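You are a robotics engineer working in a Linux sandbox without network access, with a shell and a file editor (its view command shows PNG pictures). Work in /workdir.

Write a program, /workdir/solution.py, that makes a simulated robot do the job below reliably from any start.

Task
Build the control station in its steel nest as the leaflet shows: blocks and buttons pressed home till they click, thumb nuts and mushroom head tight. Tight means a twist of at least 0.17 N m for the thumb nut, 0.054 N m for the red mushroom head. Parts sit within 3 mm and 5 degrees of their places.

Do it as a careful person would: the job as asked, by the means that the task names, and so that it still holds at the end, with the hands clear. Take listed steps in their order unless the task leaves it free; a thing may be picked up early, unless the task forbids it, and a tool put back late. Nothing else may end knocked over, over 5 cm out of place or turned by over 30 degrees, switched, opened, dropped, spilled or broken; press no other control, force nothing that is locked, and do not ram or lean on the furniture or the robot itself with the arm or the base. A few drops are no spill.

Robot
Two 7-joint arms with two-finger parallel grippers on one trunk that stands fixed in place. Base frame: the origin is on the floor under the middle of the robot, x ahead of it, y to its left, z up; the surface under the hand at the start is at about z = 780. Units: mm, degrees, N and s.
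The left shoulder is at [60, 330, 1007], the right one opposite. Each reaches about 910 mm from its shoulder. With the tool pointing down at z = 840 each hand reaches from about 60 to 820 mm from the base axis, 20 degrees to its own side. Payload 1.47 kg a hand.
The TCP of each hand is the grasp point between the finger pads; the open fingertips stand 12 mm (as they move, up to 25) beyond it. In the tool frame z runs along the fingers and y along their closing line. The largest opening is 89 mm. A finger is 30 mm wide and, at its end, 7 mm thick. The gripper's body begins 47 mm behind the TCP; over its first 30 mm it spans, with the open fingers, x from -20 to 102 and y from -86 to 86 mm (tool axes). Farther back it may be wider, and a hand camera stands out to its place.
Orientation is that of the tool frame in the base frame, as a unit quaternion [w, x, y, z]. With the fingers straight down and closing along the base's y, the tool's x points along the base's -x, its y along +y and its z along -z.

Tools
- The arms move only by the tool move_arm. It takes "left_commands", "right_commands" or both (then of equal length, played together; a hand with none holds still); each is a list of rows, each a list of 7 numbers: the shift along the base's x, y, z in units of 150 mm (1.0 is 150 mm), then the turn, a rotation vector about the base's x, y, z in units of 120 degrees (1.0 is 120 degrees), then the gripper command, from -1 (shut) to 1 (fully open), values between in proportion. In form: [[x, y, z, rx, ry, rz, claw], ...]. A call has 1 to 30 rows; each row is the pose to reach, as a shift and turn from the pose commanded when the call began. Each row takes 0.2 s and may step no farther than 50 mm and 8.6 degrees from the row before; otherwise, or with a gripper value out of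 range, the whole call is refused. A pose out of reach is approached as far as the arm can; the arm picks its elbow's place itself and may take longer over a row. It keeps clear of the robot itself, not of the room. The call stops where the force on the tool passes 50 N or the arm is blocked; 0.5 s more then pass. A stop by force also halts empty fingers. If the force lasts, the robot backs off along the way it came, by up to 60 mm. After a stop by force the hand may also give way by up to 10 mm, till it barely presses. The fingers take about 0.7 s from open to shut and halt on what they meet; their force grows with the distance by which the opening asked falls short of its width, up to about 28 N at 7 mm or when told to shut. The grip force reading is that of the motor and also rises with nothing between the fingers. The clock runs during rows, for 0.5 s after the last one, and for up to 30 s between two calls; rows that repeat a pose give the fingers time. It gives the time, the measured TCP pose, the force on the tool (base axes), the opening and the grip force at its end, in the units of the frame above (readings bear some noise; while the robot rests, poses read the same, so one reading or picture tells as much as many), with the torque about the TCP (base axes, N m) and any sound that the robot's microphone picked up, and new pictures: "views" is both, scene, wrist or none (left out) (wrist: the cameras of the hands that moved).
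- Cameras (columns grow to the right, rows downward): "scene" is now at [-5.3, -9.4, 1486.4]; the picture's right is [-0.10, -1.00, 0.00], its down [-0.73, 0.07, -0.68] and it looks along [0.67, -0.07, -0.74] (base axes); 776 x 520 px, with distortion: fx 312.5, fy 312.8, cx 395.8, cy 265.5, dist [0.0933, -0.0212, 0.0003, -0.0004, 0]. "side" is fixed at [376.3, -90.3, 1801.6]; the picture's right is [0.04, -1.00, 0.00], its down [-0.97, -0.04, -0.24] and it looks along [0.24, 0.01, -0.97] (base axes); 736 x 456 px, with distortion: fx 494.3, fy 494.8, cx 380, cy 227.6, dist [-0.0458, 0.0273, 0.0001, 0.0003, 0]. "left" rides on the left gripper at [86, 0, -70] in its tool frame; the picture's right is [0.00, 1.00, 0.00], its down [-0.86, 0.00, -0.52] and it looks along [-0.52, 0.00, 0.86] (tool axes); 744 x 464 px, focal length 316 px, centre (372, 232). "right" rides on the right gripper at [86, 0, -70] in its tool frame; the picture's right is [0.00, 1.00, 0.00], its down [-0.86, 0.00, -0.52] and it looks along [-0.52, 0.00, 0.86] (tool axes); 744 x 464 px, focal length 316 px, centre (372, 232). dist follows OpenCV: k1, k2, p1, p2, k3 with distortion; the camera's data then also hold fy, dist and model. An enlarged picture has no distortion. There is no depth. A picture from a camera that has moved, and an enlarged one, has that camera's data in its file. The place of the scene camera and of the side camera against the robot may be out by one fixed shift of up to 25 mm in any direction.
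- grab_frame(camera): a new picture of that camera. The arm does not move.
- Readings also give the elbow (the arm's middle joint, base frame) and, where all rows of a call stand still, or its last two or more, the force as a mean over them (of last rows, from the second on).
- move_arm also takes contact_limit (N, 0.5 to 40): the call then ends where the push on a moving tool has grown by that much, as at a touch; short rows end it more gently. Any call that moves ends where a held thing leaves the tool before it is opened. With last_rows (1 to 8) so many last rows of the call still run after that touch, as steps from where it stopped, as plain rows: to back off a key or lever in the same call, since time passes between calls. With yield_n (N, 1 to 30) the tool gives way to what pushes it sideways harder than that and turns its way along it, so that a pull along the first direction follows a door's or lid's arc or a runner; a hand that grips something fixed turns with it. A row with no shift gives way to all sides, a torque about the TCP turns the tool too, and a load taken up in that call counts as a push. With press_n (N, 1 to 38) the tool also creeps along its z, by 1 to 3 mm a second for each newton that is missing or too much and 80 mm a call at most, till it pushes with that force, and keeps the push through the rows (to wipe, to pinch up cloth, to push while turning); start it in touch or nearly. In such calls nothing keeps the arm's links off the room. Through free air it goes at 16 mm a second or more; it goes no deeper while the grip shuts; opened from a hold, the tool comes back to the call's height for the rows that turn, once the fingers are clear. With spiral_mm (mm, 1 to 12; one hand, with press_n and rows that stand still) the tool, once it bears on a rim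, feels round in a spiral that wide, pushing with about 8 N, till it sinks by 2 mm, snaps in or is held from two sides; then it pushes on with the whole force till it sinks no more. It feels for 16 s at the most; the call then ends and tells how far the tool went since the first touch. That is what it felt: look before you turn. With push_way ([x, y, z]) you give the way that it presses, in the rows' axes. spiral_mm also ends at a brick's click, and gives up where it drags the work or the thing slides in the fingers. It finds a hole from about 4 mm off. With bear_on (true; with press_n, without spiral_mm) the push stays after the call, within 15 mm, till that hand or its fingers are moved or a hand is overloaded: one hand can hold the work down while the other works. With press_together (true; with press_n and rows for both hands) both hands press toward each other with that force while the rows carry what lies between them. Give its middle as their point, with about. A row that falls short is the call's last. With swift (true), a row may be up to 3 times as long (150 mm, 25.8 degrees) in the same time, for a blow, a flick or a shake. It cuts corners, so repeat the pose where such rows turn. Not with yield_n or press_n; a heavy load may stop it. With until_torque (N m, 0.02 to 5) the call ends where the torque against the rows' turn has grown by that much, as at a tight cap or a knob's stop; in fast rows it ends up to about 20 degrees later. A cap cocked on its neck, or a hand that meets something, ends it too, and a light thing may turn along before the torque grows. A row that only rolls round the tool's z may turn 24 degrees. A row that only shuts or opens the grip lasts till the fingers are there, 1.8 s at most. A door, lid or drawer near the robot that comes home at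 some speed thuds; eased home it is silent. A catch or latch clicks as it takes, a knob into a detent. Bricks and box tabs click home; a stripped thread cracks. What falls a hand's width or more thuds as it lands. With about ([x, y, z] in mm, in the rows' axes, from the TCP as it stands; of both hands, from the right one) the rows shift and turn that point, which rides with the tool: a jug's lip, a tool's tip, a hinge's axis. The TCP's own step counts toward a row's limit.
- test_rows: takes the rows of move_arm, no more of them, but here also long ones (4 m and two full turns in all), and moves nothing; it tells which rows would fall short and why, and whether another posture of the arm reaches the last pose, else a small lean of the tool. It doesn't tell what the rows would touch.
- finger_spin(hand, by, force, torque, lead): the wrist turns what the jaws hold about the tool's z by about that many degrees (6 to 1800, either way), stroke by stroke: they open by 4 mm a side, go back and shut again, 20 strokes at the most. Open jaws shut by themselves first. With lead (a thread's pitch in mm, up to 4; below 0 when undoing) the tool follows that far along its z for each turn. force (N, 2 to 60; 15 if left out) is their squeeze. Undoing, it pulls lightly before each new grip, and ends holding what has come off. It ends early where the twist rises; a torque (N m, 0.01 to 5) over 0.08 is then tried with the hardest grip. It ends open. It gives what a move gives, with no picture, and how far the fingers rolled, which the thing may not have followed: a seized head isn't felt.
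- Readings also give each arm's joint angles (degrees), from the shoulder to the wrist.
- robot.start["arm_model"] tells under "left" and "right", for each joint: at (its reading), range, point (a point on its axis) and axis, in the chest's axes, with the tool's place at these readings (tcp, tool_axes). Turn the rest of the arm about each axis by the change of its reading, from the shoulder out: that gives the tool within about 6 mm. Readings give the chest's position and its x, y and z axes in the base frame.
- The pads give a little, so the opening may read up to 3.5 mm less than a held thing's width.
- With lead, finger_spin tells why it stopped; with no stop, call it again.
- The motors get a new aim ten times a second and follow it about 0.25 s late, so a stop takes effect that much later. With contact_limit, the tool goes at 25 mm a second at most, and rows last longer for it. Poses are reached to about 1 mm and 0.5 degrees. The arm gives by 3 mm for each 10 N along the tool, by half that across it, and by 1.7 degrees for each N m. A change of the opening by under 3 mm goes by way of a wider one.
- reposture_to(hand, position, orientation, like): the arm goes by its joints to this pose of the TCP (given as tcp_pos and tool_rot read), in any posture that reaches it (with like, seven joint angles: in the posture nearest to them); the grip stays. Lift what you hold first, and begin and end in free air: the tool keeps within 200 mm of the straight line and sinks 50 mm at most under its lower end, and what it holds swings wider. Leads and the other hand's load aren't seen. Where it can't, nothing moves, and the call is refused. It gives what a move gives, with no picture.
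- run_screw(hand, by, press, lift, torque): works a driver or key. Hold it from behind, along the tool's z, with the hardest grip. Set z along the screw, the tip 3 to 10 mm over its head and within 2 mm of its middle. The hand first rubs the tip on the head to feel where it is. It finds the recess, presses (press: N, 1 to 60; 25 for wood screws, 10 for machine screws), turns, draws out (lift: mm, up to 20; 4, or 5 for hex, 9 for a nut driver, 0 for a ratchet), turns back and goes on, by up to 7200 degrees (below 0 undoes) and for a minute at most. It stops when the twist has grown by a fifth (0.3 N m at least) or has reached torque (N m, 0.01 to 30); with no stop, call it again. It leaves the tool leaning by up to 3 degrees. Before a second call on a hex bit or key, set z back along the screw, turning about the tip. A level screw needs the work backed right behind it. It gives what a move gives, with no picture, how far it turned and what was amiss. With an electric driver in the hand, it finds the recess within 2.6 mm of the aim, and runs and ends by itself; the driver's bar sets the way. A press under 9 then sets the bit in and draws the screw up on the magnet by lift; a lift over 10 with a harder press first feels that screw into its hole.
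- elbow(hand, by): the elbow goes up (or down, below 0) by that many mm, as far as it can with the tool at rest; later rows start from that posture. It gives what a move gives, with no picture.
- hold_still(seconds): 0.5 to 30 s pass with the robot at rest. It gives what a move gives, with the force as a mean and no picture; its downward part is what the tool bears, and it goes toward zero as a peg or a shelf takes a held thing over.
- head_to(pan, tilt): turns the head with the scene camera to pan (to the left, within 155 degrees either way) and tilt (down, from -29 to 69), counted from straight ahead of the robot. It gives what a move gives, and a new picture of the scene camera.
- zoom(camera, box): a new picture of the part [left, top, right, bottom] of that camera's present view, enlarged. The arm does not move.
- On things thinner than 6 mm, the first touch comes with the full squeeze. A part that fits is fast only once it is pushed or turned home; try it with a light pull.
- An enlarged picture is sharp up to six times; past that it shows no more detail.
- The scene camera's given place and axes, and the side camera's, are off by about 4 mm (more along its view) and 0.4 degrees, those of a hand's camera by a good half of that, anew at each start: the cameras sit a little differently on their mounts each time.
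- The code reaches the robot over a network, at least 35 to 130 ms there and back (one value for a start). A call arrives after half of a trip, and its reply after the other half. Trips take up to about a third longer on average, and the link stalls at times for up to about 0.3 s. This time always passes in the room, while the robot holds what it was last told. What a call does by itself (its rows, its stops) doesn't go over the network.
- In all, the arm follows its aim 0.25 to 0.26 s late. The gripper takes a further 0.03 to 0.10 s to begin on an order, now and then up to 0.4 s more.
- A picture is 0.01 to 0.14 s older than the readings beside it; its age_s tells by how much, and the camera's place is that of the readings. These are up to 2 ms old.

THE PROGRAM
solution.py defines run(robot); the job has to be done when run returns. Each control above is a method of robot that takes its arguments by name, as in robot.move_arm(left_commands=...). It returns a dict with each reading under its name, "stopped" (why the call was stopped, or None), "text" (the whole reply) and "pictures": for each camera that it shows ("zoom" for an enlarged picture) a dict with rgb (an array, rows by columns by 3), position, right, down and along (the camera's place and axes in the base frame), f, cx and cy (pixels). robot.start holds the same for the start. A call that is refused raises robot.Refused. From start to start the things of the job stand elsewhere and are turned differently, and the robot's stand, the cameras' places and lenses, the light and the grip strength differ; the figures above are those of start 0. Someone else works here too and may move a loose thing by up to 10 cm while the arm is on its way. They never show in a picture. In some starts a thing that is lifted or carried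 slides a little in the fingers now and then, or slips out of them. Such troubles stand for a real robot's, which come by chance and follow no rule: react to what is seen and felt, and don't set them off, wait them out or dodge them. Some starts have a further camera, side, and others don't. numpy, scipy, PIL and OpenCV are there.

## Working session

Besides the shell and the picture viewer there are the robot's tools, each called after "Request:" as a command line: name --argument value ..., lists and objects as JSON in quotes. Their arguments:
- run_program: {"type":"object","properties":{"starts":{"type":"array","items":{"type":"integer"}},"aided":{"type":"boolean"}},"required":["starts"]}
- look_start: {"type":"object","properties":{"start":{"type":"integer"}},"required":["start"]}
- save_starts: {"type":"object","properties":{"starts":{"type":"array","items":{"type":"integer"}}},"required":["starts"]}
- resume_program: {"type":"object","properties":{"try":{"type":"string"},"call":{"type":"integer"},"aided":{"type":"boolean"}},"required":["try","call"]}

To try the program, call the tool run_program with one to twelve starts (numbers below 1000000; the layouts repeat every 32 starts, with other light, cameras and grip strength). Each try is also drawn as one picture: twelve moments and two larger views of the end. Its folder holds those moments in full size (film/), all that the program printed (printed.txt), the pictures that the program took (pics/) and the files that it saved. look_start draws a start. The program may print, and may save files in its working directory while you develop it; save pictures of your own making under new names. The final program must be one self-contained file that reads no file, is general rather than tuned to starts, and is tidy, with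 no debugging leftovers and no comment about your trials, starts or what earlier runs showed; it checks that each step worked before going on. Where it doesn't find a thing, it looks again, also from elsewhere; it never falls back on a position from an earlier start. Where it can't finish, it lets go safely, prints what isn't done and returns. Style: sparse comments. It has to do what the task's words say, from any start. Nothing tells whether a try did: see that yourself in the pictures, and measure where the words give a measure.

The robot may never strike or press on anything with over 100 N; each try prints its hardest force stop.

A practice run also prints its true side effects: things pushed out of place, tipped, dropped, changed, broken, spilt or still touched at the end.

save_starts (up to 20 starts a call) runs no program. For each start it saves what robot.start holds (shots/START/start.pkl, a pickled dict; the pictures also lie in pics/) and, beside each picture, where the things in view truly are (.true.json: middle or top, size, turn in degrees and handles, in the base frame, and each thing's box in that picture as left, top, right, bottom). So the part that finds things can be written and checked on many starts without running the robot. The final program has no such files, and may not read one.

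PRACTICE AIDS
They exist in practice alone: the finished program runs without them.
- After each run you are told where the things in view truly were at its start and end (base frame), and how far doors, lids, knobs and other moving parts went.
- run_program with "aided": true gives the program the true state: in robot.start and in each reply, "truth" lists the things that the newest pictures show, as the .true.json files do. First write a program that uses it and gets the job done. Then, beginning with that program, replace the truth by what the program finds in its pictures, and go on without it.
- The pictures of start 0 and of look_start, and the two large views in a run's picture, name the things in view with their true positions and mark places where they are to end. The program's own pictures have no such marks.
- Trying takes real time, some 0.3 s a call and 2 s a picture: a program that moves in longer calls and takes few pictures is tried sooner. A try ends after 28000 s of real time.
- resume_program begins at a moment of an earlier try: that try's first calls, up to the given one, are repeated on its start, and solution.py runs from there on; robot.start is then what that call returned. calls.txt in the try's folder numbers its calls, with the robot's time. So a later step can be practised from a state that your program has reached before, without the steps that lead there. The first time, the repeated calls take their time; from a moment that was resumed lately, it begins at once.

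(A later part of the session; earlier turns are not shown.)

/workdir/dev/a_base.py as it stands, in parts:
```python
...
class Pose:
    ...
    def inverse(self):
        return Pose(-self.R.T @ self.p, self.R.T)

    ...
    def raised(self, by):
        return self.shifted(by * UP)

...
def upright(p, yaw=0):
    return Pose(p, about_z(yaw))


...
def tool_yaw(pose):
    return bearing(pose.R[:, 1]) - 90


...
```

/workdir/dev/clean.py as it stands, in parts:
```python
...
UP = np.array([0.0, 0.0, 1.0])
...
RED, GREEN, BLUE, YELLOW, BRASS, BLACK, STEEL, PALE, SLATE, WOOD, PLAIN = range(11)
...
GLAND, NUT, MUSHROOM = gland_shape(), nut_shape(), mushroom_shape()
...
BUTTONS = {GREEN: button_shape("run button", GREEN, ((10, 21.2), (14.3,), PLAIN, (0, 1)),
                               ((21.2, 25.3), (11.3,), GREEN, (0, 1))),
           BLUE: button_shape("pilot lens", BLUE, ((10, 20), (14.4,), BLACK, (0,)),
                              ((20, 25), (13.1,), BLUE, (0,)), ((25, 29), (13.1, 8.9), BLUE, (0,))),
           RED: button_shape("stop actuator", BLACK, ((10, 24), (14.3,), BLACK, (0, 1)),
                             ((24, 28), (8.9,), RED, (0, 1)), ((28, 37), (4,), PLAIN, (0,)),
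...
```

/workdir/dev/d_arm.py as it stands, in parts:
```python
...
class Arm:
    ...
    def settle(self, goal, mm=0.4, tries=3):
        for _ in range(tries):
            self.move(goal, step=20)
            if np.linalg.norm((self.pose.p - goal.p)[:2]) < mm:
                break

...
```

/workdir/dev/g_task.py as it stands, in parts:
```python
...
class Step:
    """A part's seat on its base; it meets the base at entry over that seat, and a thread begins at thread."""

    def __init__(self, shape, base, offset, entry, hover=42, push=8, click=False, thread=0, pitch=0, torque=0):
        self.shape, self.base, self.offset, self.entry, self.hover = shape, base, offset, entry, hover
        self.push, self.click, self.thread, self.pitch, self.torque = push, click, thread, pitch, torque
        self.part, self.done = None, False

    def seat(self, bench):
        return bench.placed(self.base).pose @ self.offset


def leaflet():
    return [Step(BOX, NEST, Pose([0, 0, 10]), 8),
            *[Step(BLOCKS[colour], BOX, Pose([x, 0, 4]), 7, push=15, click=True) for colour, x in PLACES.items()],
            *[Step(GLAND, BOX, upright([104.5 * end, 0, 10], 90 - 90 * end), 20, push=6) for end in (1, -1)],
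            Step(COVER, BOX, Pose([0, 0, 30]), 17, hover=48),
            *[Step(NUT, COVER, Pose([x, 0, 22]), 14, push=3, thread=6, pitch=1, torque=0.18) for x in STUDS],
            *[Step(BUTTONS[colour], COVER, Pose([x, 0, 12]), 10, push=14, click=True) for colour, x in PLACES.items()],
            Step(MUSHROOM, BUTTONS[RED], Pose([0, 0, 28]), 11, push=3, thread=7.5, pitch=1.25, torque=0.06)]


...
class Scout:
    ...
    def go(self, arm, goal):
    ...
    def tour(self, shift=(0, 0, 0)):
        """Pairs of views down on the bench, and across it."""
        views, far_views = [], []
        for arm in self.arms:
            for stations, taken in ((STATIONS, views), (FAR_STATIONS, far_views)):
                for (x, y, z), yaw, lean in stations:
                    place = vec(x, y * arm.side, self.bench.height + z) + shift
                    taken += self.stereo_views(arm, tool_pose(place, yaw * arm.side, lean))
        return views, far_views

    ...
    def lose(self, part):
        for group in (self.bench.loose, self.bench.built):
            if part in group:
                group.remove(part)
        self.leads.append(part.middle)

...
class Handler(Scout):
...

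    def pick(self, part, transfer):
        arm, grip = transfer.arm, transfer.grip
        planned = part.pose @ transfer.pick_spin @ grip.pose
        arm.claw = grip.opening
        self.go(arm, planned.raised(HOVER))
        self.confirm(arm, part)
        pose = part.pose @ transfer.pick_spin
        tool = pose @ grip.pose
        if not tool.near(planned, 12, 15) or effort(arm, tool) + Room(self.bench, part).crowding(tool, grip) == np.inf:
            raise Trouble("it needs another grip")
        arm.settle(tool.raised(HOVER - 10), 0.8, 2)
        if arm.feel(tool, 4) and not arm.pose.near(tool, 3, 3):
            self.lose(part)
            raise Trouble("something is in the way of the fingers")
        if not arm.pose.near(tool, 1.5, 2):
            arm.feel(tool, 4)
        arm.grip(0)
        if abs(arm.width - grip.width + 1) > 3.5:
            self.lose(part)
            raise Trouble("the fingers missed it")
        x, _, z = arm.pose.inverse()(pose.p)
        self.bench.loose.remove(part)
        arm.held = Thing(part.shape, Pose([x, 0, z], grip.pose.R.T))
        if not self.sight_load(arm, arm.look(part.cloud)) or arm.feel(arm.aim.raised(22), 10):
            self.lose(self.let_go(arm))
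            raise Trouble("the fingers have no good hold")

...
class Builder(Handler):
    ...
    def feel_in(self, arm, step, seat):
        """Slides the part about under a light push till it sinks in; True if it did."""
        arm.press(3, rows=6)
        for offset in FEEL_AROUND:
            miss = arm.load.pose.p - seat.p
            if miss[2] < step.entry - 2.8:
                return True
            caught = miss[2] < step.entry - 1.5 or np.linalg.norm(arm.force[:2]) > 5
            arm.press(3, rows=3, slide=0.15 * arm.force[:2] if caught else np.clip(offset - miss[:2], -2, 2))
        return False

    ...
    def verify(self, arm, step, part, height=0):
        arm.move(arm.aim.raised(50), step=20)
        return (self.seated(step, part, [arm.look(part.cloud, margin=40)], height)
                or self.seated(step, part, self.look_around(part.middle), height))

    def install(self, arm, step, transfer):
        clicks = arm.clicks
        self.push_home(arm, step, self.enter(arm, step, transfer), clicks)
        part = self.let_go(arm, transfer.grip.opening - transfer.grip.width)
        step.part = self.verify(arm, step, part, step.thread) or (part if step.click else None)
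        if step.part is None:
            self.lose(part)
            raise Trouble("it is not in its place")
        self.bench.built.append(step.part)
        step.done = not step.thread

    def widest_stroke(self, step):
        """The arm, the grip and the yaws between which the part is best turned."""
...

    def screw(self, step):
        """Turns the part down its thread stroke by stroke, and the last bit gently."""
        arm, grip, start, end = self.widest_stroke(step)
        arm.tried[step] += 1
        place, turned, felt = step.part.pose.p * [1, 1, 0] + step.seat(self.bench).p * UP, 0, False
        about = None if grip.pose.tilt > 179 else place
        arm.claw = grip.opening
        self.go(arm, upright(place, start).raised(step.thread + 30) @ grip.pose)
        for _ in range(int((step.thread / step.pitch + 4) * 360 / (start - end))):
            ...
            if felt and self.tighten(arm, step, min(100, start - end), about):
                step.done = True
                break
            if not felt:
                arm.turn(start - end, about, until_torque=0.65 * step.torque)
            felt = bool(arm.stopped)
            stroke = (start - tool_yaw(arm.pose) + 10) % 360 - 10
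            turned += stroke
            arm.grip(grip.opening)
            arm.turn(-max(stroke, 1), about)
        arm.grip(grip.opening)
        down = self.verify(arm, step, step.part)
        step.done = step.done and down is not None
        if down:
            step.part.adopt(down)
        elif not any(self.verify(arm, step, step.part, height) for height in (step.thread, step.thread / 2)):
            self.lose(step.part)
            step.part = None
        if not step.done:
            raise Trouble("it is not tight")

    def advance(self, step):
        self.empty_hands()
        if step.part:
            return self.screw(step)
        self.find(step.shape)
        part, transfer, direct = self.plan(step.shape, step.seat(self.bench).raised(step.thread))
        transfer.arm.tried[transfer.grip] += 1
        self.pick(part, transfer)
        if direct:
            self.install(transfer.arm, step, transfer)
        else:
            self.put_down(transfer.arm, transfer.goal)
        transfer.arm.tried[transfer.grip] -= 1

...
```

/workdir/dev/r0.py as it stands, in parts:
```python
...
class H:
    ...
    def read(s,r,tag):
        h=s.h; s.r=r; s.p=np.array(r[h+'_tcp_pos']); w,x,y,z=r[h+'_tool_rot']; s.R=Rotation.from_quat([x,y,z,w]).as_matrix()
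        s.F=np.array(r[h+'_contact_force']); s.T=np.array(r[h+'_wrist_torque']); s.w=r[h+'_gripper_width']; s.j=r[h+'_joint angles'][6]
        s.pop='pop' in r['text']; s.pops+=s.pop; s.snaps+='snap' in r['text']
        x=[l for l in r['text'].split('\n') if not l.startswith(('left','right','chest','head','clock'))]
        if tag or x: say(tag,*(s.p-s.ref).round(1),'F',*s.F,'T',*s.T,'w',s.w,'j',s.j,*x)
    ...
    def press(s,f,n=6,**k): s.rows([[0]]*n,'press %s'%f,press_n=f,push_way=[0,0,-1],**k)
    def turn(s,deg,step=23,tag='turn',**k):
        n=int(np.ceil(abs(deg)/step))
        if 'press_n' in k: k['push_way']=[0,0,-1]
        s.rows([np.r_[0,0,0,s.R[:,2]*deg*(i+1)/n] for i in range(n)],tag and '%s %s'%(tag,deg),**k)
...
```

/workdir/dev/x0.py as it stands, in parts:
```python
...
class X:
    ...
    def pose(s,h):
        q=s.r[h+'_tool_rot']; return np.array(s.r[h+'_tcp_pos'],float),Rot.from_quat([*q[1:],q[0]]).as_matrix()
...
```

```bash
cd /workdir; python3 - <<'E'
import re
p='dev/g_task.py'; s=open(p).read()
def rep(a,b,n=1):
    global s
    assert s.count(a)>=1,a
    s=s.replace(a,b) if n==0 else s.replace(a,b,n)
rep('''    """A part's seat on its base; it meets the base at entry over that seat, and a thread begins at thread."""

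    def __init__(self, shape, base, offset, entry, hover=42, push=8, click=False, thread=0, pitch=0, torque=0):
        self.shape, self.base, self.offset, self.entry, self.hover = shape, base, offset, entry, hover
        self.push, self.click, self.thread, self.pitch, self.torque = push, click, thread, pitch, torque
        self.part, self.done = None, False
''','''    """A part's seat on its base; it meets the base at entry over that seat, and a thread begins at thread."""

    def __init__(self, shape, base, offset, entry, hover=42, push=8, click=False, thread=0, pitch=0, torque=0, claw=0):
        self.shape, self.base, self.offset, self.entry, self.hover = shape, base, offset, entry, hover
        self.push, self.click, self.thread, self.pitch, self.torque = push, click, thread, pitch, torque
        self.claw, self.part, self.turned, self.done = claw, None, 0, False
''')
rep('''            Step(MUSHROOM, BUTTONS[RED], Pose([0, 0, 28]), 11, push=3, thread=7.5, pitch=1.25, torque=0.06)]''',
'''            # Only just gripped: a firm hand on the head would work the actuator out of its catch.
            Step(MUSHROOM, BUTTONS[RED], Pose([0, 0, 28]), 13, push=1.5, thread=7.5, pitch=1.25, torque=0.08, claw=39)]''')
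rep('''    def pick(self, part, transfer):''','''    def pick(self, part, transfer, claw):''')
rep('''        x, _, z = arm.pose.inverse()(pose.p)
''','''        if claw:
            arm.grip(grip.opening)
            arm.grip(claw)
        x, _, z = arm.pose.inverse()(pose.p)
''')
rep('''        for arm in self.arms:
            if arm.held and arm.width < 10:''','''        for arm in self.arms:
            if arm.held and arm.claw:
                arm.grip(0)
            if arm.held and arm.width < 10:''')
rep('''        arm.press(3, rows=6)
        for offset''','''        push = min(3, step.push)
        arm.press(push, rows=6)
        for offset''')
rep('''            arm.press(3, rows=3, slide=''','''            arm.press(push, rows=3, slide=''')
rep('''        step.done = not step.thread
''','''        step.turned, step.done = 0, not step.thread
''')
a=s.index('    def screw(self, step):'); b=s.index('        arm.grip(grip.opening)\n        down = self.verify')
s=s[:a]+'''    def nip_up(self, arm, step, most, about):
        """Tightens with fingers that slip before they can do harm; True if the twist was reached."""
        arm.turn(min(40, most - 15), about, until_torque=step.torque)
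        tight = "torque" in arm.stopped
        if tight:
            arm.turn(15, about)
        return tight

    def screw(self, step):
        """Turns the part down its thread stroke by stroke, and the last bit gently."""
        arm, grip, start, end = self.widest_stroke(step)
        arm.tried[step] += 1
        place, felt = step.part.pose.p * [1, 1, 0] + step.seat(self.bench).p * UP, False
        about, needed = None if grip.pose.tilt > 179 else place, 360 * step.thread / step.pitch
        finish = self.nip_up if step.claw else self.tighten
        arm.claw = grip.opening
        self.go(arm, upright(place, start).raised(step.thread + 30) @ grip.pose)
        for count in range(int((needed + 1440) / (start - end))):
            height = max(0, step.thread * (1 - step.turned / needed) - 0.5)
            arm.settle(upright(place, start).raised(height) @ grip.pose, 0.6, 2)
            arm.grip(max(0, step.claw - 0.8 * felt))
            if abs(arm.width - grip.width) > 4:
                break
            if felt and finish(arm, step, min(100, start - end), about):
                step.done = True
                break
            if not felt:
                if count == 0:
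                    arm.press(step.push, rows=4)
                arm.turn(start - end, about, until_torque=0.62 * step.torque)
            stroke = (start - tool_yaw(arm.pose) + 10) % 360 - 10
            step.turned += stroke
            felt = not felt and step.turned > needed * (0.6 if "torque" in arm.stopped else 1.25)
            arm.grip(grip.opening)
            arm.turn(-max(stroke, 1), about)
'''+s[b:]
rep('''        elif not any(self.verify(arm, step, step.part, height) for height in (step.thread, step.thread / 2)):
            self.lose(step.part)
            step.part = None
''','''        elif any(self.verify(arm, step, step.part, height) for height in (step.thread, step.thread / 2)):
            step.turned = min(step.turned, needed / 3)
        else:
            self.lose(step.part)
            step.part = None
''')
rep('self.pick(part, transfer)','self.pick(part, transfer, step.claw * direct)')
open(p,'w').write(s)
E
cat dev/z_debug.py; cat dev/make.sh; cat dev/e_bench.py
```

```text
# ======== debug hooks (development only)
import pickle, time, traceback, functools
np.set_printoptions(suppress=True, linewidth=200, precision=2)
NAMES={'steel nest':NEST,'station box':BOX,'station cover':COVER,'cable gland':GLAND,'thumb nut':NUT,'red mushroom head':MUSHROOM,'green contact block':BLOCKS[GREEN],'blue lamp block':BLOCKS[BLUE],'red contact block':BLOCKS[RED],'green run button':BUTTONS[GREEN],'blue pilot lens':BUTTONS[BLUE],'stop actuator':BUTTONS[RED],'housing tray':TRAYS[0],'button tray':TRAYS[1]}
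class D: clock=0; n=0; truth=[]; log=[]; calls=0; out=None; t0=time.time(); views=[]; states=[]
def say(*a):
    if D.out is None: D.out=open('log.txt','w')
    print('[%4.0f c%d]'%(D.clock,D.calls),*a,file=D.out,flush=True)
class Spy:
    def __init__(s,r): s.r=r; s.start=r.start; s.Refused=r.Refused
    def __getattr__(s,name):
        def f(**k):
            D.calls+=1
            r=getattr(s.r,name)(**k); D.clock=r.get('clock',D.clock)
            if name=='zoom': D.truth=r.get('truth') or []
            else:
                x=[l for l in r['text'].split('\n') if not l.startswith(('left','right','chest','head','clock'))]
                if x: say('   >',name,[l[:150] for l in x])
            return r
        return f
def truth_of(shape,pose,T):
    c=pose(shape.middle); tt=[t for t in T if NAMES.get(t['name']) is shape]
    if not tt: return 'no truth'
    t=min(tt,key=lambda t:np.linalg.norm(c-t['centre']))
    return 'err xy %s foot %.1f yaw %.1f tilt %.1f/%s'%((c-t['centre'])[:2].round(1),pose(shape.cloud)[:,2].min()-t['foot_top_z'][0],wrap(pose.yaw-t['yaw'],360/shape.symmetry) if shape.symmetry else 0,pose.tilt,t.get('tilt'))
def hook(cls,name):
    def deco(g):
        f=getattr(cls,name)
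        setattr(cls,name,lambda *a,**k:g(f,*a,**k)); return g
    return deco
@hook(Arm,'view')
def _(f,arm,box):
    v=f(arm,box); D.n+=1; v.n=D.n; v.truth=D.truth; v.marks=[]
    D.log.append(dict(n=D.n,jpg=cv2.imencode('.jpg',v.rgb[...,::-1],[1,93])[1].tobytes(),given=(v.given.p,v.given.R),f=v.focal,centre=v.centre,hand=arm.name,w=arm.width,truth=D.truth,marks=v.marks,clock=D.clock,tcp=arm.pose.p))
    return v
def mark(view,tag,thing):
    view.marks.append((tag,thing.shape.name,thing.pose.p,thing.pose.R))
    say(' ',tag,'#%d'%view.n,thing.shape.name,'sc %.2f'%thing.score,thing.pose.p.round(1),truth_of(thing.shape,thing.pose,view.truth))
@hook(Arm,'read')
def _(f,arm,reply,aim=None):
    f(arm,reply,aim); arm.joints=np.round(reply[arm.name+'_joint angles']).astype(int)
@hook(Builder,'get_ready')
def _(f,b):
    f(b); T=[t for e in D.log for t in e['truth']]
    say('height %.2f'%b.bench.height,'missing',[s.name for s in b.bench.missing()],'clutter',len(b.bench.clutter),'leads',len(b.leads),'real %.0f'%(time.time()-D.t0))
    for t in b.bench.things: say('  thing',t.shape.name,'%.2f'%t.score,t.level,t.pose.p.round(),round(t.pose.yaw),truth_of(t.shape,t.pose,T))
    D.bench=([(t.shape.name,t.pose.p,t.pose.R) for t in b.bench.things],b.bench.clutter,b.bench.bare,b.bench.height)
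@hook(Builder,'plan')
def _(f,b,shape,seat):
    D.states.append((D.calls,shape.name,[[(t.shape.name,t.pose.p,t.pose.R) for t in g] for g in (b.bench.fixed,b.bench.loose,b.bench.built)]))
    part,t,direct=r=f(b,shape,seat); g=t.grip
    say('PLAN',part.shape.name,part.pose.p.round(),'direct' if direct else 'relay to %s'%t.goal.p.round(),t.arm.name,'cost %.1f'%t.cost,'w',g.width,'op',g.opening,(g.pose@Pose([0,0,tip_reach(g.width)])).p.round(1),'lean %.0f'%(180-g.pose.tilt),'real %.0f'%(time.time()-D.t0)); return r
@hook(Builder,'widest_stroke')
def _(f,b,step):
    arm,g,s,e=r=f(b,step); say('STROKE',arm.name,round(s),round(e),(g.pose@Pose([0,0,tip_reach(g.width)])).p.round(1),'op',g.opening,'lean %.0f'%(180-g.pose.tilt)); return r
@hook(Arm,'look')
def _(f,arm,*a,**k):
    D.view=f(arm,*a,**k); return D.view
@hook(Builder,'confirm')
def _(f,b,arm,part):
    try: f(b,arm,part)
    finally: mark(D.view,'confirm' if part.level else 'confirm(free)',part)
@hook(Builder,'sight_load')
def _(f,b,arm,view):
    p=arm.held.pose; r=f(b,arm,view)
    t=Thing(arm.held.shape,view.tool@arm.held.pose); t.score=arm.held.edge_score; mark(view,'load' if r else 'load UNCLEAR',t)
    if not p.near(arm.held.pose,1,2): say('      SHIFT',arm.held.pose.p-p.p,rotvec_of(arm.held.pose.R@p.R.T),'w',arm.width)
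    return r
@hook(Builder,'sight_seat')
def _(f,b,step,views):
    seat=f(b,step,views); base=Thing(step.base,seat@step.offset.inverse()); base.score=judge(base,views,b.bench.around(b.bench.placed(step.base)))[1]; mark(views[-1],'base',base); D.seat=seat
    say('      moved',seat.p-step.seat(b.bench).p); return seat
@hook(Builder,'seated')
def _(f,b,step,part,views,height):
    r=f(b,step,part,views,height); mark(views[0],'verify' if r else 'verify FAILED',r or part); say('      off seat',(r or part).pose.p-step.seat(b.bench).p); return r
@hook(Arm,'press')
def _(f,arm,force,*a,**k):
    o=lambda:((arm.pose@arm.held.pose).p-D.seat.p).round(1) if arm.held else arm.pose.p
    o0=o(); f(arm,force,*a,**k); say('  slide' if 'slide' in k else '  press',force,o0,'->',o(),'F',arm.force,'w',arm.width)
@hook(Arm,'settle')
def _(f,arm,goal,*a,**k):
    c=D.calls; f(arm,goal,*a,**k); say('  settle',D.calls-c,(arm.pose.p-goal.p).round(1),rotvec_of(arm.pose.R@goal.R.T).round(1))
@hook(Arm,'feel')
def _(f,arm,goal,*a,**k):
    r=f(arm,goal,*a,**k); say('  feel',r,(arm.pose.p-goal.p).round(1),'F',arm.force); return r
@hook(Arm,'turn')
def _(f,arm,deg,*a,**k):
    j=arm.twist; f(arm,deg,*a,**k)
    if arm.claw<arm.width-0.5 and deg>0: say('  roll %.0f did %.1f'%(deg,j-arm.twist),arm.pose.p,'T',arm.torque,'F',arm.force,'w',arm.width)
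@hook(Arm,'move')
def _(f,arm,*goals,**k):
    f(arm,*goals,**k)
    if not arm.pose.near(goals[-1],2.5,1.5) and k.get('step')!=20: say('  MOVE OFF',arm.name,arm.pose.p-goals[-1].p,goals[-1].p,arm.joints)
    if len(goals)>1: say('  went',arm.name,arm.pose.p.round(),round(tool_yaw(arm.pose)),arm.joints,'aside %.0f'%arm.elbow_aside,np.round(arm.posture(arm.pose)))
@hook(Arm,'lift_elbow')
def _(f,arm):
    f(arm); say('  ELBOW',arm.name,arm.joints,'aside %.0f'%arm.elbow_aside)
@hook(Arm,'take_posture')
def _(f,arm,pose):
    f(arm,pose); say('  POSTURE',arm.name,arm.joints,'aside %.0f'%arm.elbow_aside)
_init=Trouble.__init__
def _ti(s,*a): _init(s,*a); say('TROUBLE',*a)
Trouble.__init__=_ti
@hook(Bench,'search')
def _(f,b,views,area,*a,**k):
    before=list(b.things); t0=time.time(); f(b,views,area,*a,**k)
    if len(before)>8:
        T=[t for v in views for t in v.truth]; say('search',a,k,'%.0fs'%(time.time()-t0),'views',[v.n for v in views][::3],'missing',[s.name for s in b.missing()])
        for t in b.things:
            if t not in before: say('   found',t.shape.name,'%.2f'%t.score,t.pose.p.round(),truth_of(t.shape,t.pose,T))
_binit=Builder.__init__
def _bi(s,r): _binit(s,r); D.b=s
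Builder.__init__=_bi
_run=run
def run(robot):
    try: _run(Spy(robot))
    except Exception: say(traceback.format_exc()); print(traceback.format_exc()[-600:])
    say('END real %.0f'%(time.time()-D.t0))
    pickle.dump((D.log,{a.name:(a.lens.mount.p,a.lens.mount.R,a.lens.gain) for a in D.b.arms},getattr(D,'bench',None),D.states),open('views.pkl','wb'))
cd /workdir; cat dev/[a-g]_*.py > dev/clean.py; if [ "$1" = clean ]; then cp dev/clean.py solution.py; else cat dev/clean.py dev/z_debug.py $1 > solution.py; fi; python3 -c "import solution" && wc -l solution.py
python3 /workdir/dev/clash.py


# ---------------------------------------------------------------- the bench

FIXTURES = [NEST, *TRAYS]
PARTS = [BOX, COVER, MUSHROOM, *BLOCKS.values(), *BUTTONS.values(), NUT, NUT, GLAND, GLAND]
WORK_AREA = (280, -600), (880, 680)
CERTAIN, SURE, DOUBTFUL = 0.6, 0.42, 0.28
RIM_WIDTHS = (2.6, 0), (-2.6, 0), (0, 2.6), (0, -2.6)


class Bench:
    """Where the things of the job are, and what else is in the way."""

    def __init__(self):
        self.height = 780.0
        self.fixed, self.loose, self.built, self.refuted = [], [], [], []
        self.clutter, self.bare = np.zeros((0, 3)), np.zeros((0, 3))

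    @property
    def things(self):
        return self.fixed + self.loose + self.built

    def missing(self):
        shapes = FIXTURES + PARTS
        for thing in self.things:
            shapes.remove(thing.shape)
        return shapes

    def placed(self, shape):
        return next(thing for thing in self.fixed + self.built if thing.shape is shape)

    def floor(self, point):
        in_tray = any(thing.shape in TRAYS and thing.covers(point, -2) for thing in self.fixed)
        return self.height + 4 * in_tray

    def around(self, thing):
        return [other for other in self.things if other is not thing
                and np.linalg.norm(other.middle - thing.middle) < other.shape.radius + thing.shape.radius + 50]

    def obstacles(self, without=None):
        points = np.vstack([self.clutter, *[thing.cloud for thing in self.things if thing is not without]])
        return points[points[:, 2] > self.height + 5.5]

    def laid(self, thing):
        """The thing lying flat on the face that is nearest to the bench."""
        ups = [thing.pose.R @ rest[2] for rest in thing.shape.rests]
        up = max(ups, key=lambda v: v[2])
        pose = nudged(thing.pose, np.r_[0, 0, 0, unit(np.cross(up, UP)) * angle_between(up, UP)], thing.middle)
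        floor = self.height if thing.shape in FIXTURES else self.floor(thing.middle)
        return Thing(thing.shape, pose.raised(floor - pose(thing.shape.cloud)[:, 2].min()))

    def refined(self, thing, views, others, reaches=(3, 2, 1.2)):
        """Fits the thing as it would stand on the bench, or else as it may lean on something."""
        level = fit(self.laid(thing), views, (4, 4, 0.1, 0.1, 0.1, 10), others, reaches)
        if thing.shape in TRAYS:
            slips = [Thing(thing.shape, level.pose @ Pose([x, y, 0])) for x, y in RIM_WIDTHS]
            return best([level] + [fit(slip, views, (2, 2, 0.1, 0.1, 0.1, 1), others, (1.5, 1)) for slip in slips])
        return plainer(level, fit(thing, views, (4, 4, 3, 6, 6, 10), others, reaches))

    def best_turned(self, thing, views):
        shape, others = thing.shape, self.around(thing)
        if shape.large:
            poses = [thing.pose @ Pose(R=about_z(yaw)) for yaw in range(0, 360 // shape.symmetry, 180)]
        else:
            poses = likely_poses(self.laid(thing), views, others)
        return best(self.refined(Thing(shape, pose), views, others, (4, 3, 2, 1.2)) for pose in poses)

    def candidates(self, shape, overhead, rests, floors, count):
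        """Fits for the likeliest places, till enough of them are certain."""
        taken = [thing for thing in self.things if thing.shape not in TRAYS and shape not in TRAYS
                 and (len(floors) == 1 or not thing.shape.large)]
        rough, found = [], []
        for rest, floor in product(rests, floors):
            for pose in overhead.proposals(shape, rest, floor, count, taken):
                thing = Thing(shape, pose)
                rough.append(fit(thing, showing(thing, overhead.views, 8 if shape.large else 4), (6, 6, 3, 1, 1, 10),
                                 self.around(thing), (12, 8, 5, 3, 2) if shape.large else (5, 3, 2)))
        for thing in sorted(rough, key=lambda thing: -thing.score)[:2 if shape.large else 7]:
            certain = [other for other in found if other.score > CERTAIN]
            if len(certain) < self.missing().count(shape) and not any(thing.meets(other) for other in certain):
                found.append(self.best_turned(thing, thing.views))
        return found

    def credible(self, thing):
        if thing.shape not in self.missing() or thing.score < SURE:
            return False
        if thing.score < CERTAIN and any(thing.shape is other.shape and thing.meets(other) for other in self.refuted):
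            return False
        others = [other for other in self.around(thing) if other.shape not in TRAYS]
        return thing.shape.large or not any(thing.meets(other) for other in others)

    def review(self, views):
        """Refits what the views show, and forgets loose parts that are gone from their places."""
        for thing in self.loose + self.fixed * (not self.built):
            others = self.around(thing)
            seen = [view for view in showing(thing, views, 8 if thing.shape.large else 5)
                    if view.outline(thing, others)[2] > 0.6]
            if len(seen) > 1:
                found = self.refined(thing, seen, others)
                if found.score > DOUBTFUL:
                    thing.adopt(found)
                elif thing in self.loose:
                    self.loose.remove(thing)

    def search(self, views, area, fallen=False):
        """Looks in the views for all that is missing; fallen things may lie any way up, and on the work."""
        overhead = Overhead(views, *area)
        floors = [self.height + z for z in ((2, 16, 62) if fallen else (2,))]
        for group in ([NEST, BOX, COVER], TRAYS, PARTS[2:]):
            found = [thing for shape in dict.fromkeys(self.missing()) if shape in group
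                     for thing in self.candidates(shape, overhead, shape.rests if fallen else shape.rests[:1],
                                                  floors, 2 if shape.large else 3 if fallen else 16)]
            for thing in sorted(found, key=lambda thing: -thing.score):
                if self.credible(thing):
                    (self.fixed if thing.shape in FIXTURES else self.loose).append(thing)
        self.tidy()

    def tidy(self):
        """Drops the stereo points that belong to known things."""
        count = len(self.clutter)
        for thing in self.things:
            low = self.clutter[:, 2] < thing.cloud[:, 2].max() + (12 if thing.shape in TRAYS else 50)
            self.clutter = self.clutter[~(low & thing.covers(self.clutter, 13 if thing.shape.large else 8))]
        if len(self.clutter) < count:
            self.clutter = without_strays(self.clutter)

    def heaps(self):
        cells = ((self.clutter[:, :2] + 1000) // 10).astype(int).clip(0, 199)
        taken = np.zeros((200, 200), bool)
        taken[tuple(cells.T)] = True
        labels = ndimage.label(taken, np.ones((3, 3)))[0][tuple(cells.T)]
        return sorted((self.clutter[labels == label] for label in np.unique(labels)), key=len)

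    def map_out(self, views, far_views):
        """Maps the clutter, without the specks that seem to float, and the bare bench."""
        points = np.vstack([solid_points(views, self.height + 15), solid_points(far_views, self.height + 50)])
        self.clutter = without_strays(points[(points[:, 0] < 1000) & (abs(points[:, 1]) < 800)])
        self.tidy()
        solid = [heap for heap in self.heaps() if len(heap) > 30 or heap[:, 2].min() < self.height + 90]
        self.clutter = np.vstack([self.clutter[:0], *solid])
        overhead = Overhead(views, *WORK_AREA)
        room = overhead.CELL * ndimage.distance_transform_edt(overhead.layer(WOOD, self.height) > 0.7)
        self.bare = np.dstack([overhead.grid, room])[::5, ::5].reshape(-1, 3)

    def lumps(self):
        """The middles of the heaps of clutter that could be a small part."""
        return [heap.mean(0) for heap in self.heaps() if len(heap) > 12 and np.ptp(heap, axis=0).max() < 60
                and heap[:, 2].max() < self.height + 55 and heap[:, 0].min() < 820]
```

```bash
cd /workdir; cat dev/c_vision.py
```

```text
# ---------------------------------------------------------------- vision

BENCH_COLOUR = vec(0.62, 0.53, 0.43)


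def ramp(value, low, high):
    return np.clip((value - low) / (high - low), 0, 1)


def likeness(rgb, colour):
    """How well white-balanced pixels suit a colour, from 0 to 1."""
    r, g, b = np.moveaxis(rgb, -1, 0)
    top = rgb.max(-1)
    scale = top + 0.04
    if colour == RED:
        return ramp((r - np.maximum(g, b)) / scale, 0.24, 0.38)
    if colour == GREEN:
        return ramp((g - np.maximum(r, b)) / scale, 0.07, 0.18)
    if colour == BLUE:
        return ramp((b - np.maximum(r, g)) / scale, 0.2, 0.32)
    if colour == YELLOW:
        return ramp((np.minimum(r, g) - b) / scale + 0.2 * ramp(top, 0.75, 1), 0.22, 0.34)
    if colour == BRASS:
        return np.maximum(likeness(rgb, YELLOW), 0.7 * ramp(np.minimum(r, g), 0.8, 0.95))
    if colour == SLATE:
        return ramp((b - r) / scale, 0.15, 0.28)
    if colour == WOOD:
        return ramp(np.linalg.norm(unit(rgb) - unit(BENCH_COLOUR), axis=-1), 0.07, 0.04) * ramp(top, 0.3, 0.4)
    grey = ramp((top - rgb.min(-1)) / (top + 0.15), 0.24, 0.14)
    if colour == BLACK:
        return grey * ramp(top, 0.55, 0.36)
    if colour == STEEL:
        return grey * ramp(top, 0.72, 0.55)
    return grey * ramp(top, 0.2, 0.4)


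class Thing:
    def __init__(self, shape, pose):
        self.shape, self.pose = shape, pose
        self.score, self.edge_score, self.views, self.level = 0.0, 0.0, [], True

    @property
    def middle(self):
        return self.pose(self.shape.middle)

    @property
    def cloud(self):
        return self.pose(self.shape.cloud)

    def adopt(self, other):
        vars(self).update(vars(other))

    def hides(self, points, eye):
        hidden = np.linalg.norm(np.cross(unit(points - eye), self.middle - eye), axis=1) < self.shape.radius
        if hidden.any():
            inverse = self.pose.inverse()
            hidden[hidden] = self.shape.hides(inverse(points[hidden]), inverse(eye))
        return hidden

    def meets(self, other):
        """Whether the two cannot both be where they are taken to be."""
        if not other.shape.large:
            return np.linalg.norm(self.middle - other.middle) < 16
        return other.shape.hides(other.pose.inverse()(self.cloud), None).mean() > 0.25

    def covers(self, points, margin=0):
        """Which points lie over or under it."""
        hull = cv2.convexHull(self.cloud[:, :2].astype(np.float32), clockwise=False)[:, 0]
        side = unit(np.roll(hull, -1, axis=0) - hull)
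        inward = np.c_[-side[:, 1], side[:, 0]]
        return (np.asarray(points)[..., :2] @ inward.T - (hull * inward).sum(1)).min(-1) > -margin


class Lens:
    """What has been learnt of a hand camera: its error on the mount and its colour balance."""

    def __init__(self):
        self.mount, self.gain = Pose(), np.ones(3)


class View:
    """A hand camera's picture; offsets tell how its given place has differed from the tool's readings."""

    def __init__(self, picture, lens, opening, offsets):
        axes = Rotation.from_matrix(np.c_[picture["right"], picture["down"], picture["along"]])
        self.given = Pose(picture["position"] - np.median(offsets, axis=0), axes.as_matrix())
        self.tool = self.given @ CAMERA.inverse()
        self.lens, self.fingers, self.loads = lens, Thing(finger_shape(round(opening)), self.tool), []
        self.rgb, self.focal = picture["rgb"], picture["f"]
        self.centre = vec(picture["cx"], picture["cy"]) - 0.5
        self.size = vec(*self.rgb.shape[1::-1])
        self.smooth = cv2.GaussianBlur(np.sqrt(self.rgb.astype(np.float32) / 255), (0, 0), 1)

    @property
    def camera(self):
        return self.given @ self.lens.mount

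    @property
    def matrix(self):
        return np.array([[self.focal, 0, self.centre[0]], [0, self.focal, self.centre[1]], [0, 0, 1]])

    def project(self, points):
        local = self.camera.inverse()(points)
        return self.centre + self.focal * local[..., :2] / np.maximum(local[..., 2:], 1)

    def rays(self, pixels):
        return np.c_[(pixels - self.centre) / self.focal, np.ones(len(pixels))] @ self.camera.R.T

    def frames(self, points):
        pixels = self.project(points)
        return ((pixels > 2) & (pixels < self.size - 3)).all(-1)

    def sample(self, pixels):
        pixels = pixels.astype(np.float32)
        return cv2.remap(self.smooth, pixels[..., 0], pixels[..., 1], cv2.INTER_LINEAR,
                         borderMode=cv2.BORDER_REPLICATE)

    def colours(self, points):
        return self.sample(self.project(points)) ** 2 * self.lens.gain.astype(np.float32)

    def sees(self, points, others):
        seen, eye = self.frames(points), self.camera.p
        for other in (self.fingers, *self.loads, *others):
            seen[seen] = ~other.hides(points[seen], eye)
        return seen

    def outline(self, thing, others):
        """The thing's visible edge samples, and the share that they are of those facing the camera."""
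        eye = thing.pose.inverse()(self.camera.p)
        points, tangents = thing.shape.outline(eye)
        facing = ~thing.shape.hides(points, eye)
        seen = self.sees(thing.pose(points[facing]), others)
        return points[facing][seen], tangents[facing][seen], seen.mean() if len(seen) else 0

    def directions(self, points, tangents):
        along = unit(self.project(points + 0.5 * tangents) - self.project(points))
        return along, np.c_[-along[:, 1], along[:, 0]]

    def match(self, points, tangents, reach):
        """For each edge sample the nearest strong edge: its plane through the camera, and its strength."""
        pixels, (along, across) = self.project(points), self.directions(points, tangents)
        scale = np.maximum(reach * self.focal / np.linalg.norm(points - self.camera.p, axis=1), 1.5)[:, None]
        span = int(np.clip(scale.max(), 3, 40)) + 2
        steps = np.arange(-span, span + 1)
        line = pixels[:, None] + steps[:, None] * across[:, None]
        profile = sum(self.sample(line + shift * along[:, None]) for shift in (-2, 0, 2)) / 3
        slope = np.linalg.norm(profile[:, 2:] - profile[:, :-2], axis=2)
        before, here, after = slope[:, :-2], slope[:, 1:-1], slope[:, 2:]
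        offset = steps[2:-2] + 0.5 * (before - after) / np.minimum(before - 2 * here + after, -1e-6)
        peak = (here >= after) & (here > before) & (abs(offset) < scale)
        merit = peak * np.minimum(here, 0.12) * np.exp(-2 * (steps[2:-2] / scale) ** 2)
        best = np.arange(len(points)), merit.argmax(1)
        found = pixels + (offset[best] * peak[best])[:, None] * across
        planes = unit(np.cross(self.rays(found), self.rays(found + along)))
        return planes, peak[best] * ramp(here[best], 0.012, 0.07)

    def noise(self, point):
        return np.hypot(0.2, 0.5 * np.linalg.norm(point - self.camera.p) / self.focal)

    def colour_scores(self, thing, others, shifts=np.zeros((1, 3)), samples=1200):
        """How well the thing's colours agree with the picture, for each shift of the thing."""
        skin = thing.shape.skin[thing.shape.skin[:, 6] != PLAIN]
        skin = skin[::1 + len(skin) // samples]
        skin = skin[(unit(thing.pose.inverse()(self.camera.p) - skin[:, :3]) * skin[:, 3:6]).sum(1) > 0.3]
        skin = skin[self.sees(thing.pose(skin[:, :3]), [thing, *others])]
        if len(skin) < 10:
            return np.zeros(len(shifts))
        rgb = self.colours(thing.pose(skin[:, :3]) + shifts[:, None])
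        colours, counts = np.unique(skin[:, 6], return_counts=True)
        suits = [likeness(rgb[:, skin[:, 6] == colour], colour).mean(1) + 0.02 for colour in colours]
        return np.exp(np.average(np.log(suits), axis=0, weights=np.sqrt(counts)))

    def judge(self, thing, others):
        """How much of the thing is in view, and how well its edges and its colours agree with the picture."""
        points, tangents, share = self.outline(thing, others)
        if len(points) < 10:
            return 0, 0, 0
        points, tolerance = thing.pose(points), 2 * self.noise(thing.middle)
        planes, strength = self.match(points, tangents @ thing.pose.R.T, 2 * tolerance)
        miss = ((points - self.camera.p) * planes).sum(1)
        return share, np.mean(strength * np.exp(-0.5 * (miss / tolerance) ** 2)), self.colour_scores(thing, others)[0]

    def scan(self, thing, others, shifts):
        """A rough score for each shift of the thing."""
        points, tangents, share = self.outline(thing, others)
        if len(points) < 10:
            return np.zeros(len(shifts))
        points = thing.pose(points)
        across = self.directions(points, tangents @ thing.pose.R.T)[1]
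        across *= 1.3 * self.focal / np.linalg.norm(thing.middle - self.camera.p)
        pixels = self.project(points + shifts[:, None])
        contrast = np.linalg.norm(self.sample(pixels + across) - self.sample(pixels - across), axis=2)
        return share * ramp(contrast, 0.02, 0.12).mean(1) * self.colour_scores(thing, others, shifts, 400)


def showing(thing, views, most):
    """The views that hold most of the thing, nearest first."""
    corners = thing.pose(thing.shape.corners)
    shares = [view.frames(corners).mean() for view in views]
    ranks = [np.linalg.norm(view.camera.p - thing.middle) - 600 * share for view, share in zip(views, shares)]
    return [views[i] for i in np.argsort(ranks)[:most] if shares[i] > 0 or len(views) <= most]


def judge(thing, views, others=()):
    """How well it agrees with the views in all, and in its edges alone."""
    shares, edges, colours = vec(*[view.judge(thing, others) for view in views], (1e-6, 0, 0)).T
    weights = shares ** 2 * (edges * colours + 0.1)
    return np.average(edges * colours, weights=weights) * (shares.max() > 0.2), np.average(edges, weights=weights)


def nudged(pose, by, pivot):
    turn = rot(by[3:])
    return Pose(pivot + by[:3] + turn @ (pose.p - pivot), turn @ pose.R)


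def edge_equations(view, pose, outline, reach, pivot):
    """Weighted linear equations for the shift and turn that bring the outline onto the picture's edges."""
    points = pose(outline[0])
    planes, strength = view.match(points, outline[1] @ pose.R.T, reach)
    slopes = np.c_[planes, np.radians(np.cross(points - pivot, planes))]
    return slopes, ((view.camera.p - points) * planes).sum(1), strength / (3 * view.noise(pivot)) ** 2


def solve(slopes, misses, weights, prior, drift, reach):
    step = np.zeros(len(prior))
    for width in (reach / 2, reach / 3, reach / 4):
        weighted = slopes.T * weights / (1 + ((misses - slopes @ step) / width) ** 2)
        step = np.linalg.solve(weighted @ slopes + prior, weighted @ misses - prior @ drift)
    return step


def fit(thing, views, spread, others=(), reaches=(4, 2.5, 1.5, 1), axes=np.eye(3)):
    """Refines a pose on the edges; spread is how far it may be off, in mm and degrees, along the axes."""
    frame = np.kron(np.eye(2), axes)
    prior, drift = frame @ np.diag(vec(*spread) ** -2) @ frame.T, np.zeros(6)
    thing = Thing(thing.shape, thing.pose)
    for reach in reaches:
        outlines = [(view, view.outline(thing, others)) for view in views]
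        rows = [edge_equations(view, thing.pose, outline, reach, thing.middle)
                for view, outline in outlines if len(outline[0]) > 5]
        if rows:
            step = solve(*map(np.concatenate, zip(*rows)), prior, drift, reach)
            thing.pose, drift = nudged(thing.pose, step, thing.middle), drift + step
    (thing.score, thing.edge_score), thing.views = judge(thing, views, others), list(views)
    return thing


def likely_poses(thing, views, others, count=5):
    """The best of all turns and of the shifts close by."""
    shape, shifts = thing.shape, vec(*product(np.arange(-10, 11, 1.4), np.arange(-10, 11, 1.4), [0]))
    period = 360 if thing.pose.tilt > 30 else 360 / shape.symmetry if shape.symmetry else 1
    found = []
    for yaw in np.arange(0, period, 12):
        turned = Thing(shape, nudged(thing.pose, vec(0, 0, 0, 0, 0, yaw), thing.middle))
        scores = sum(view.scan(turned, others, shifts) for view in views)
        found.append((scores.max(), turned.pose.shifted(shifts[scores.argmax()])))
    return [pose for _, pose in sorted(found, key=first, reverse=True)[:count]]


def best(things):
    return max(things, key=lambda thing: thing.score)


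def plainer(level, free):
    """The fit with fewer liberties, unless the other is clearly better."""
    free.level = False
    return free if free.edge_score > level.edge_score + 0.08 else level


class Overhead:
    """The pictures laid over each other on level planes, where shapes can be matched from above."""

    CELL = 2.0

    def __init__(self, views, low, high):
        self.views, self.layers, self.planes = views, {}, {}
        self.grid = np.stack(np.meshgrid(*map(np.arange, low, high, [self.CELL] * 2), indexing="ij"), -1)

    def layer(self, colour, z):
        if z not in self.planes:
            points = np.dstack([self.grid, np.full(self.grid.shape[:2], z)])
            frames = [(view, view.frames(points)) for view in self.views]
            self.planes[z] = [(seen, view.colours(points)[seen].astype(np.float16)) for view, seen in frames]
        if (colour, z) not in self.layers:
            total, count = np.zeros((2, *self.grid.shape[:2]), np.float32)
            for seen, rgb in self.planes[z]:
                total[seen] += likeness(rgb.astype(np.float32), colour)
                count += seen
            self.layers[colour, z] = total / np.maximum(count, 1)
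        return self.layers[colour, z]

    @staticmethod
    def stencil(shape, rest):
        """Samples of the top faces, colour by colour, and last of the surroundings."""
        points, colours = rest(shape.skin[:, :3]), shape.skin[:, 6]
        top = (shape.skin[:, 3:6] @ rest.R[2] > 0.5) & (colours != PLAIN)
        top[top] = ~Thing(shape, rest).hides(points[top], 2000 * UP)
        groups = [(int(colour), points[top & (colours == colour)]) for colour in np.unique(colours[top])]
        groups = [(colour, own[np.random.default_rng(0).permutation(len(own))[:60 // len(groups)]])
                  for colour, own in groups if len(own) > 0.08 * top.sum() or colour in shape.marks]
        outward = rim(1, 0.3)
        border = points[np.argmax(points @ (outward + 0.3 * UP).T, axis=0)]
        return groups + [(shape.key, border + 6 * outward)]

    def proposals(self, shape, turned, floor, count, taken=()):
        rest = shape.resting(turned).raised(floor)
        period = 360 if rest.tilt > 1 else 360 / shape.symmetry if shape.symmetry else 1
        pad, size = int(shape.radius / self.CELL) + 6, self.grid.shape[:2]
        groups = [(points, [(colour, 6 * round(z / 6)) for z in points[:, 2]])
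                  for colour, points in self.stencil(shape, rest)]
        layers = {key: np.pad(self.layer(*key), pad) for key in {key for _, keys in groups for key in keys}}
        best, best_yaw = np.zeros((2, *size), np.float32)
        for yaw in np.arange(0, period, np.clip(400 / shape.radius, 4, 15)):
            means = []
            for points, keys in groups:
                cells = np.round(points @ about_z(yaw).T / self.CELL).astype(int) + pad
                means.append(sum(layers[key][i:i + size[0], j:j + size[1]]
                                 for (i, j, _), key in zip(cells, keys)) / len(keys))
            total = np.prod(means[:-1], axis=0) ** (1 / len(means[:-1])) * (1 - 0.9 * means[-1])
            best_yaw[total > best] = yaw
            best = np.maximum(best, total)
        peaks = np.argwhere((best == ndimage.maximum_filter(best, 9)) & (best > 0.1))
        peaks = peaks[np.argsort(-best[tuple(peaks.T)])]
        for other in taken:
            peaks = peaks[~other.covers(self.grid[tuple(peaks.T)])]
        poses = []
        for i, j in peaks:
            pose = upright((*self.grid[i, j], 0), best_yaw[i, j]) @ rest
            if len(poses) < count and all(np.linalg.norm(pose.p - other.p) > 8 for other in poses):
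                poses.append(pose)
        return poses


def calibrate(close_ups, views=(), things=(), reaches=(3, 2, 1.5, 1)):
    """Fits the cameras on their mounts to the fingers and to things that stand level; gives how far these rose."""
    lenses, things = [view.lens for view in close_ups], [Thing(thing.shape, thing.pose) for thing in things]
    heights = vec(*[0] * 6 * len(lenses), *[0, 0, 8, 0, 0, 0] * len(things))
    spreads = vec(*[3, 3, 3, 0.6, 0.6, 0.6] * len(lenses), *[4, 4, 0.3, 0.2, 0.2, 4] * len(things))
    prior, drift = np.linalg.inv(np.diag(spreads ** 2) + np.outer(heights, heights)), np.zeros(len(spreads))
    drift[:6 * len(lenses)] = np.ravel([(lens.mount.p, rotvec_of(lens.mount.R)) for lens in lenses])
    sights = [(view, view.fingers, None) for view in close_ups]
    sights += [(view, thing, 6 * i) for view in views for i, thing in enumerate(things, len(lenses))
               if view.frames(thing.pose(thing.shape.corners)).any()]
    for reach in reaches:
        rows = [(np.zeros((1, len(prior))), [0], [0])]
        for view, thing, column in sights:
            outline, camera = view.outline(thing, [other for other in things if other is not thing]), view.camera
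            if len(outline[0]) > 5:
                slopes, misses, weights = edge_equations(view, thing.pose, outline, reach, thing.middle)
                turns = slopes[:, 3:] + np.radians(np.cross(thing.middle - camera.p, slopes[:, :3]))
                wide, own = np.zeros((len(slopes), len(prior))), 6 * lenses.index(view.lens)
                wide[:, own:own + 6] = -np.c_[slopes[:, :3] @ camera.R, turns @ camera.R]
                if column:
                    wide[:, column:column + 6] = slopes
                rows.append((wide, misses, weights))
        step = solve(*map(np.concatenate, zip(*rows)), prior, drift, reach)
        drift += step
        for lens, by in zip(lenses, step.reshape(-1, 6)):
            lens.mount = lens.mount @ Pose(by[:3], rot(by[3:]))
        for thing, by in zip(things, step.reshape(-1, 6)[len(lenses):]):
            thing.pose = nudged(thing.pose, by, thing.middle)
    return np.median(drift[heights > 0]) if things else 0


def calibrate_on_fingers(close_up):
    trials = []
    for shift in product((-4, 0, 4), repeat=3):
        close_up.lens.mount = Pose(shift)
        calibrate([close_up])
        trials.append((judge(close_up.fingers, [close_up])[0], close_up.lens.mount))
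    score, close_up.lens.mount = max(trials, key=first)
    return score


def balance(lens, views):
    """Takes the commonest colour in the pictures for the bench's."""
    rgb = np.vstack([view.smooth[::8, ::8].reshape(-1, 3) ** 2 for view in views]) + 0.01
    ratios = np.log(rgb[:, [0, 2]] / rgb[:, [1]])
    wood = (ratios[:, 0] - ratios[:, 1] > 0.18) & (ratios[:, 0] - ratios[:, 1] < 0.7) & (rgb[:, 1] > 0.2)
    lens.gain = BENCH_COLOUR / np.median(rgb[wood if wood.mean() > 0.1 else slice(None)], axis=0)


def stereo_points(one, other):
    """Points on the edges in the scene, from two views side by side."""
    base = other.camera.p - one.camera.p
    across = unit(base)
    down = unit(np.cross(one.camera.R[:, 2], across))
    axes, focal, depths = np.c_[across, down, np.cross(across, down)], 0.7 * one.focal, 112
    corners = one.rays(vec(*product((0, 1), (0, 1))) * one.size) @ axes
    corners = focal * corners[:, :2] / corners[:, 2:]
    centre = vec(depths, 0) - corners.min(0)
    matrix = np.array([[focal, 0, centre[0]], [0, focal, centre[1]], [0, 0, 1]])
    size = tuple(int(v) for v in centre + corners.max(0))
    left, right = [cv2.warpPerspective(view.rgb, matrix @ axes.T @ view.camera.R @ np.linalg.inv(view.matrix), size)
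                   for view in (one, other)]
    disparity = cv2.StereoSGBM_create(0, depths, 5, 600, 2400, 1, 31, 12, 100, 2).compute(left, right) / 16
    filled = [cv2.erode((image.max(2) > 0).astype(np.uint8), np.ones((9, 9))) for image in (left, right)]
    grey = cv2.GaussianBlur(left.astype(np.float32), (0, 0), 1)
    textured = abs(cv2.Sobel(grey, cv2.CV_32F, 1, 0)).max(2) > 24
    v, u = np.nonzero(textured & (disparity > 16) & (filled[0] > 0))
    d = disparity[v, u]
    both = filled[1][v, (u - d).astype(int).clip(0)] > 0
    rays = np.c_[u, v, np.ones(len(u))] @ np.linalg.inv(matrix).T @ axes.T
    return (one.camera.p + rays * (focal * np.linalg.norm(base) / d)[:, None])[both]


def solid_points(views, floor):
    """Stereo points over the floor from pairs of views, thinned, and kept where most views show an edge."""
    points = np.vstack([stereo_points(*pair) for pair in zip(views[::2], views[1::2])])
    cells, counts = np.unique(np.round(points[points[:, 2] > floor] / 4), axis=0, return_counts=True)
    points = 4 * cells[counts > 3]
    votes = np.zeros(len(points))
    for view in views:
        framed = view.frames(points)
        contrast = cv2.morphologyEx(view.smooth, cv2.MORPH_GRADIENT, np.ones((7, 7))).max(2)
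        u, v = view.project(points[framed]).round().astype(int).T
        votes[framed] += np.where(contrast[v, u] > 0.04, 1, -2)
    return points[votes > 0]


def without_strays(points):
    return points[KDTree(points).query_ball_point(points, 9, return_length=True) > 5]
```

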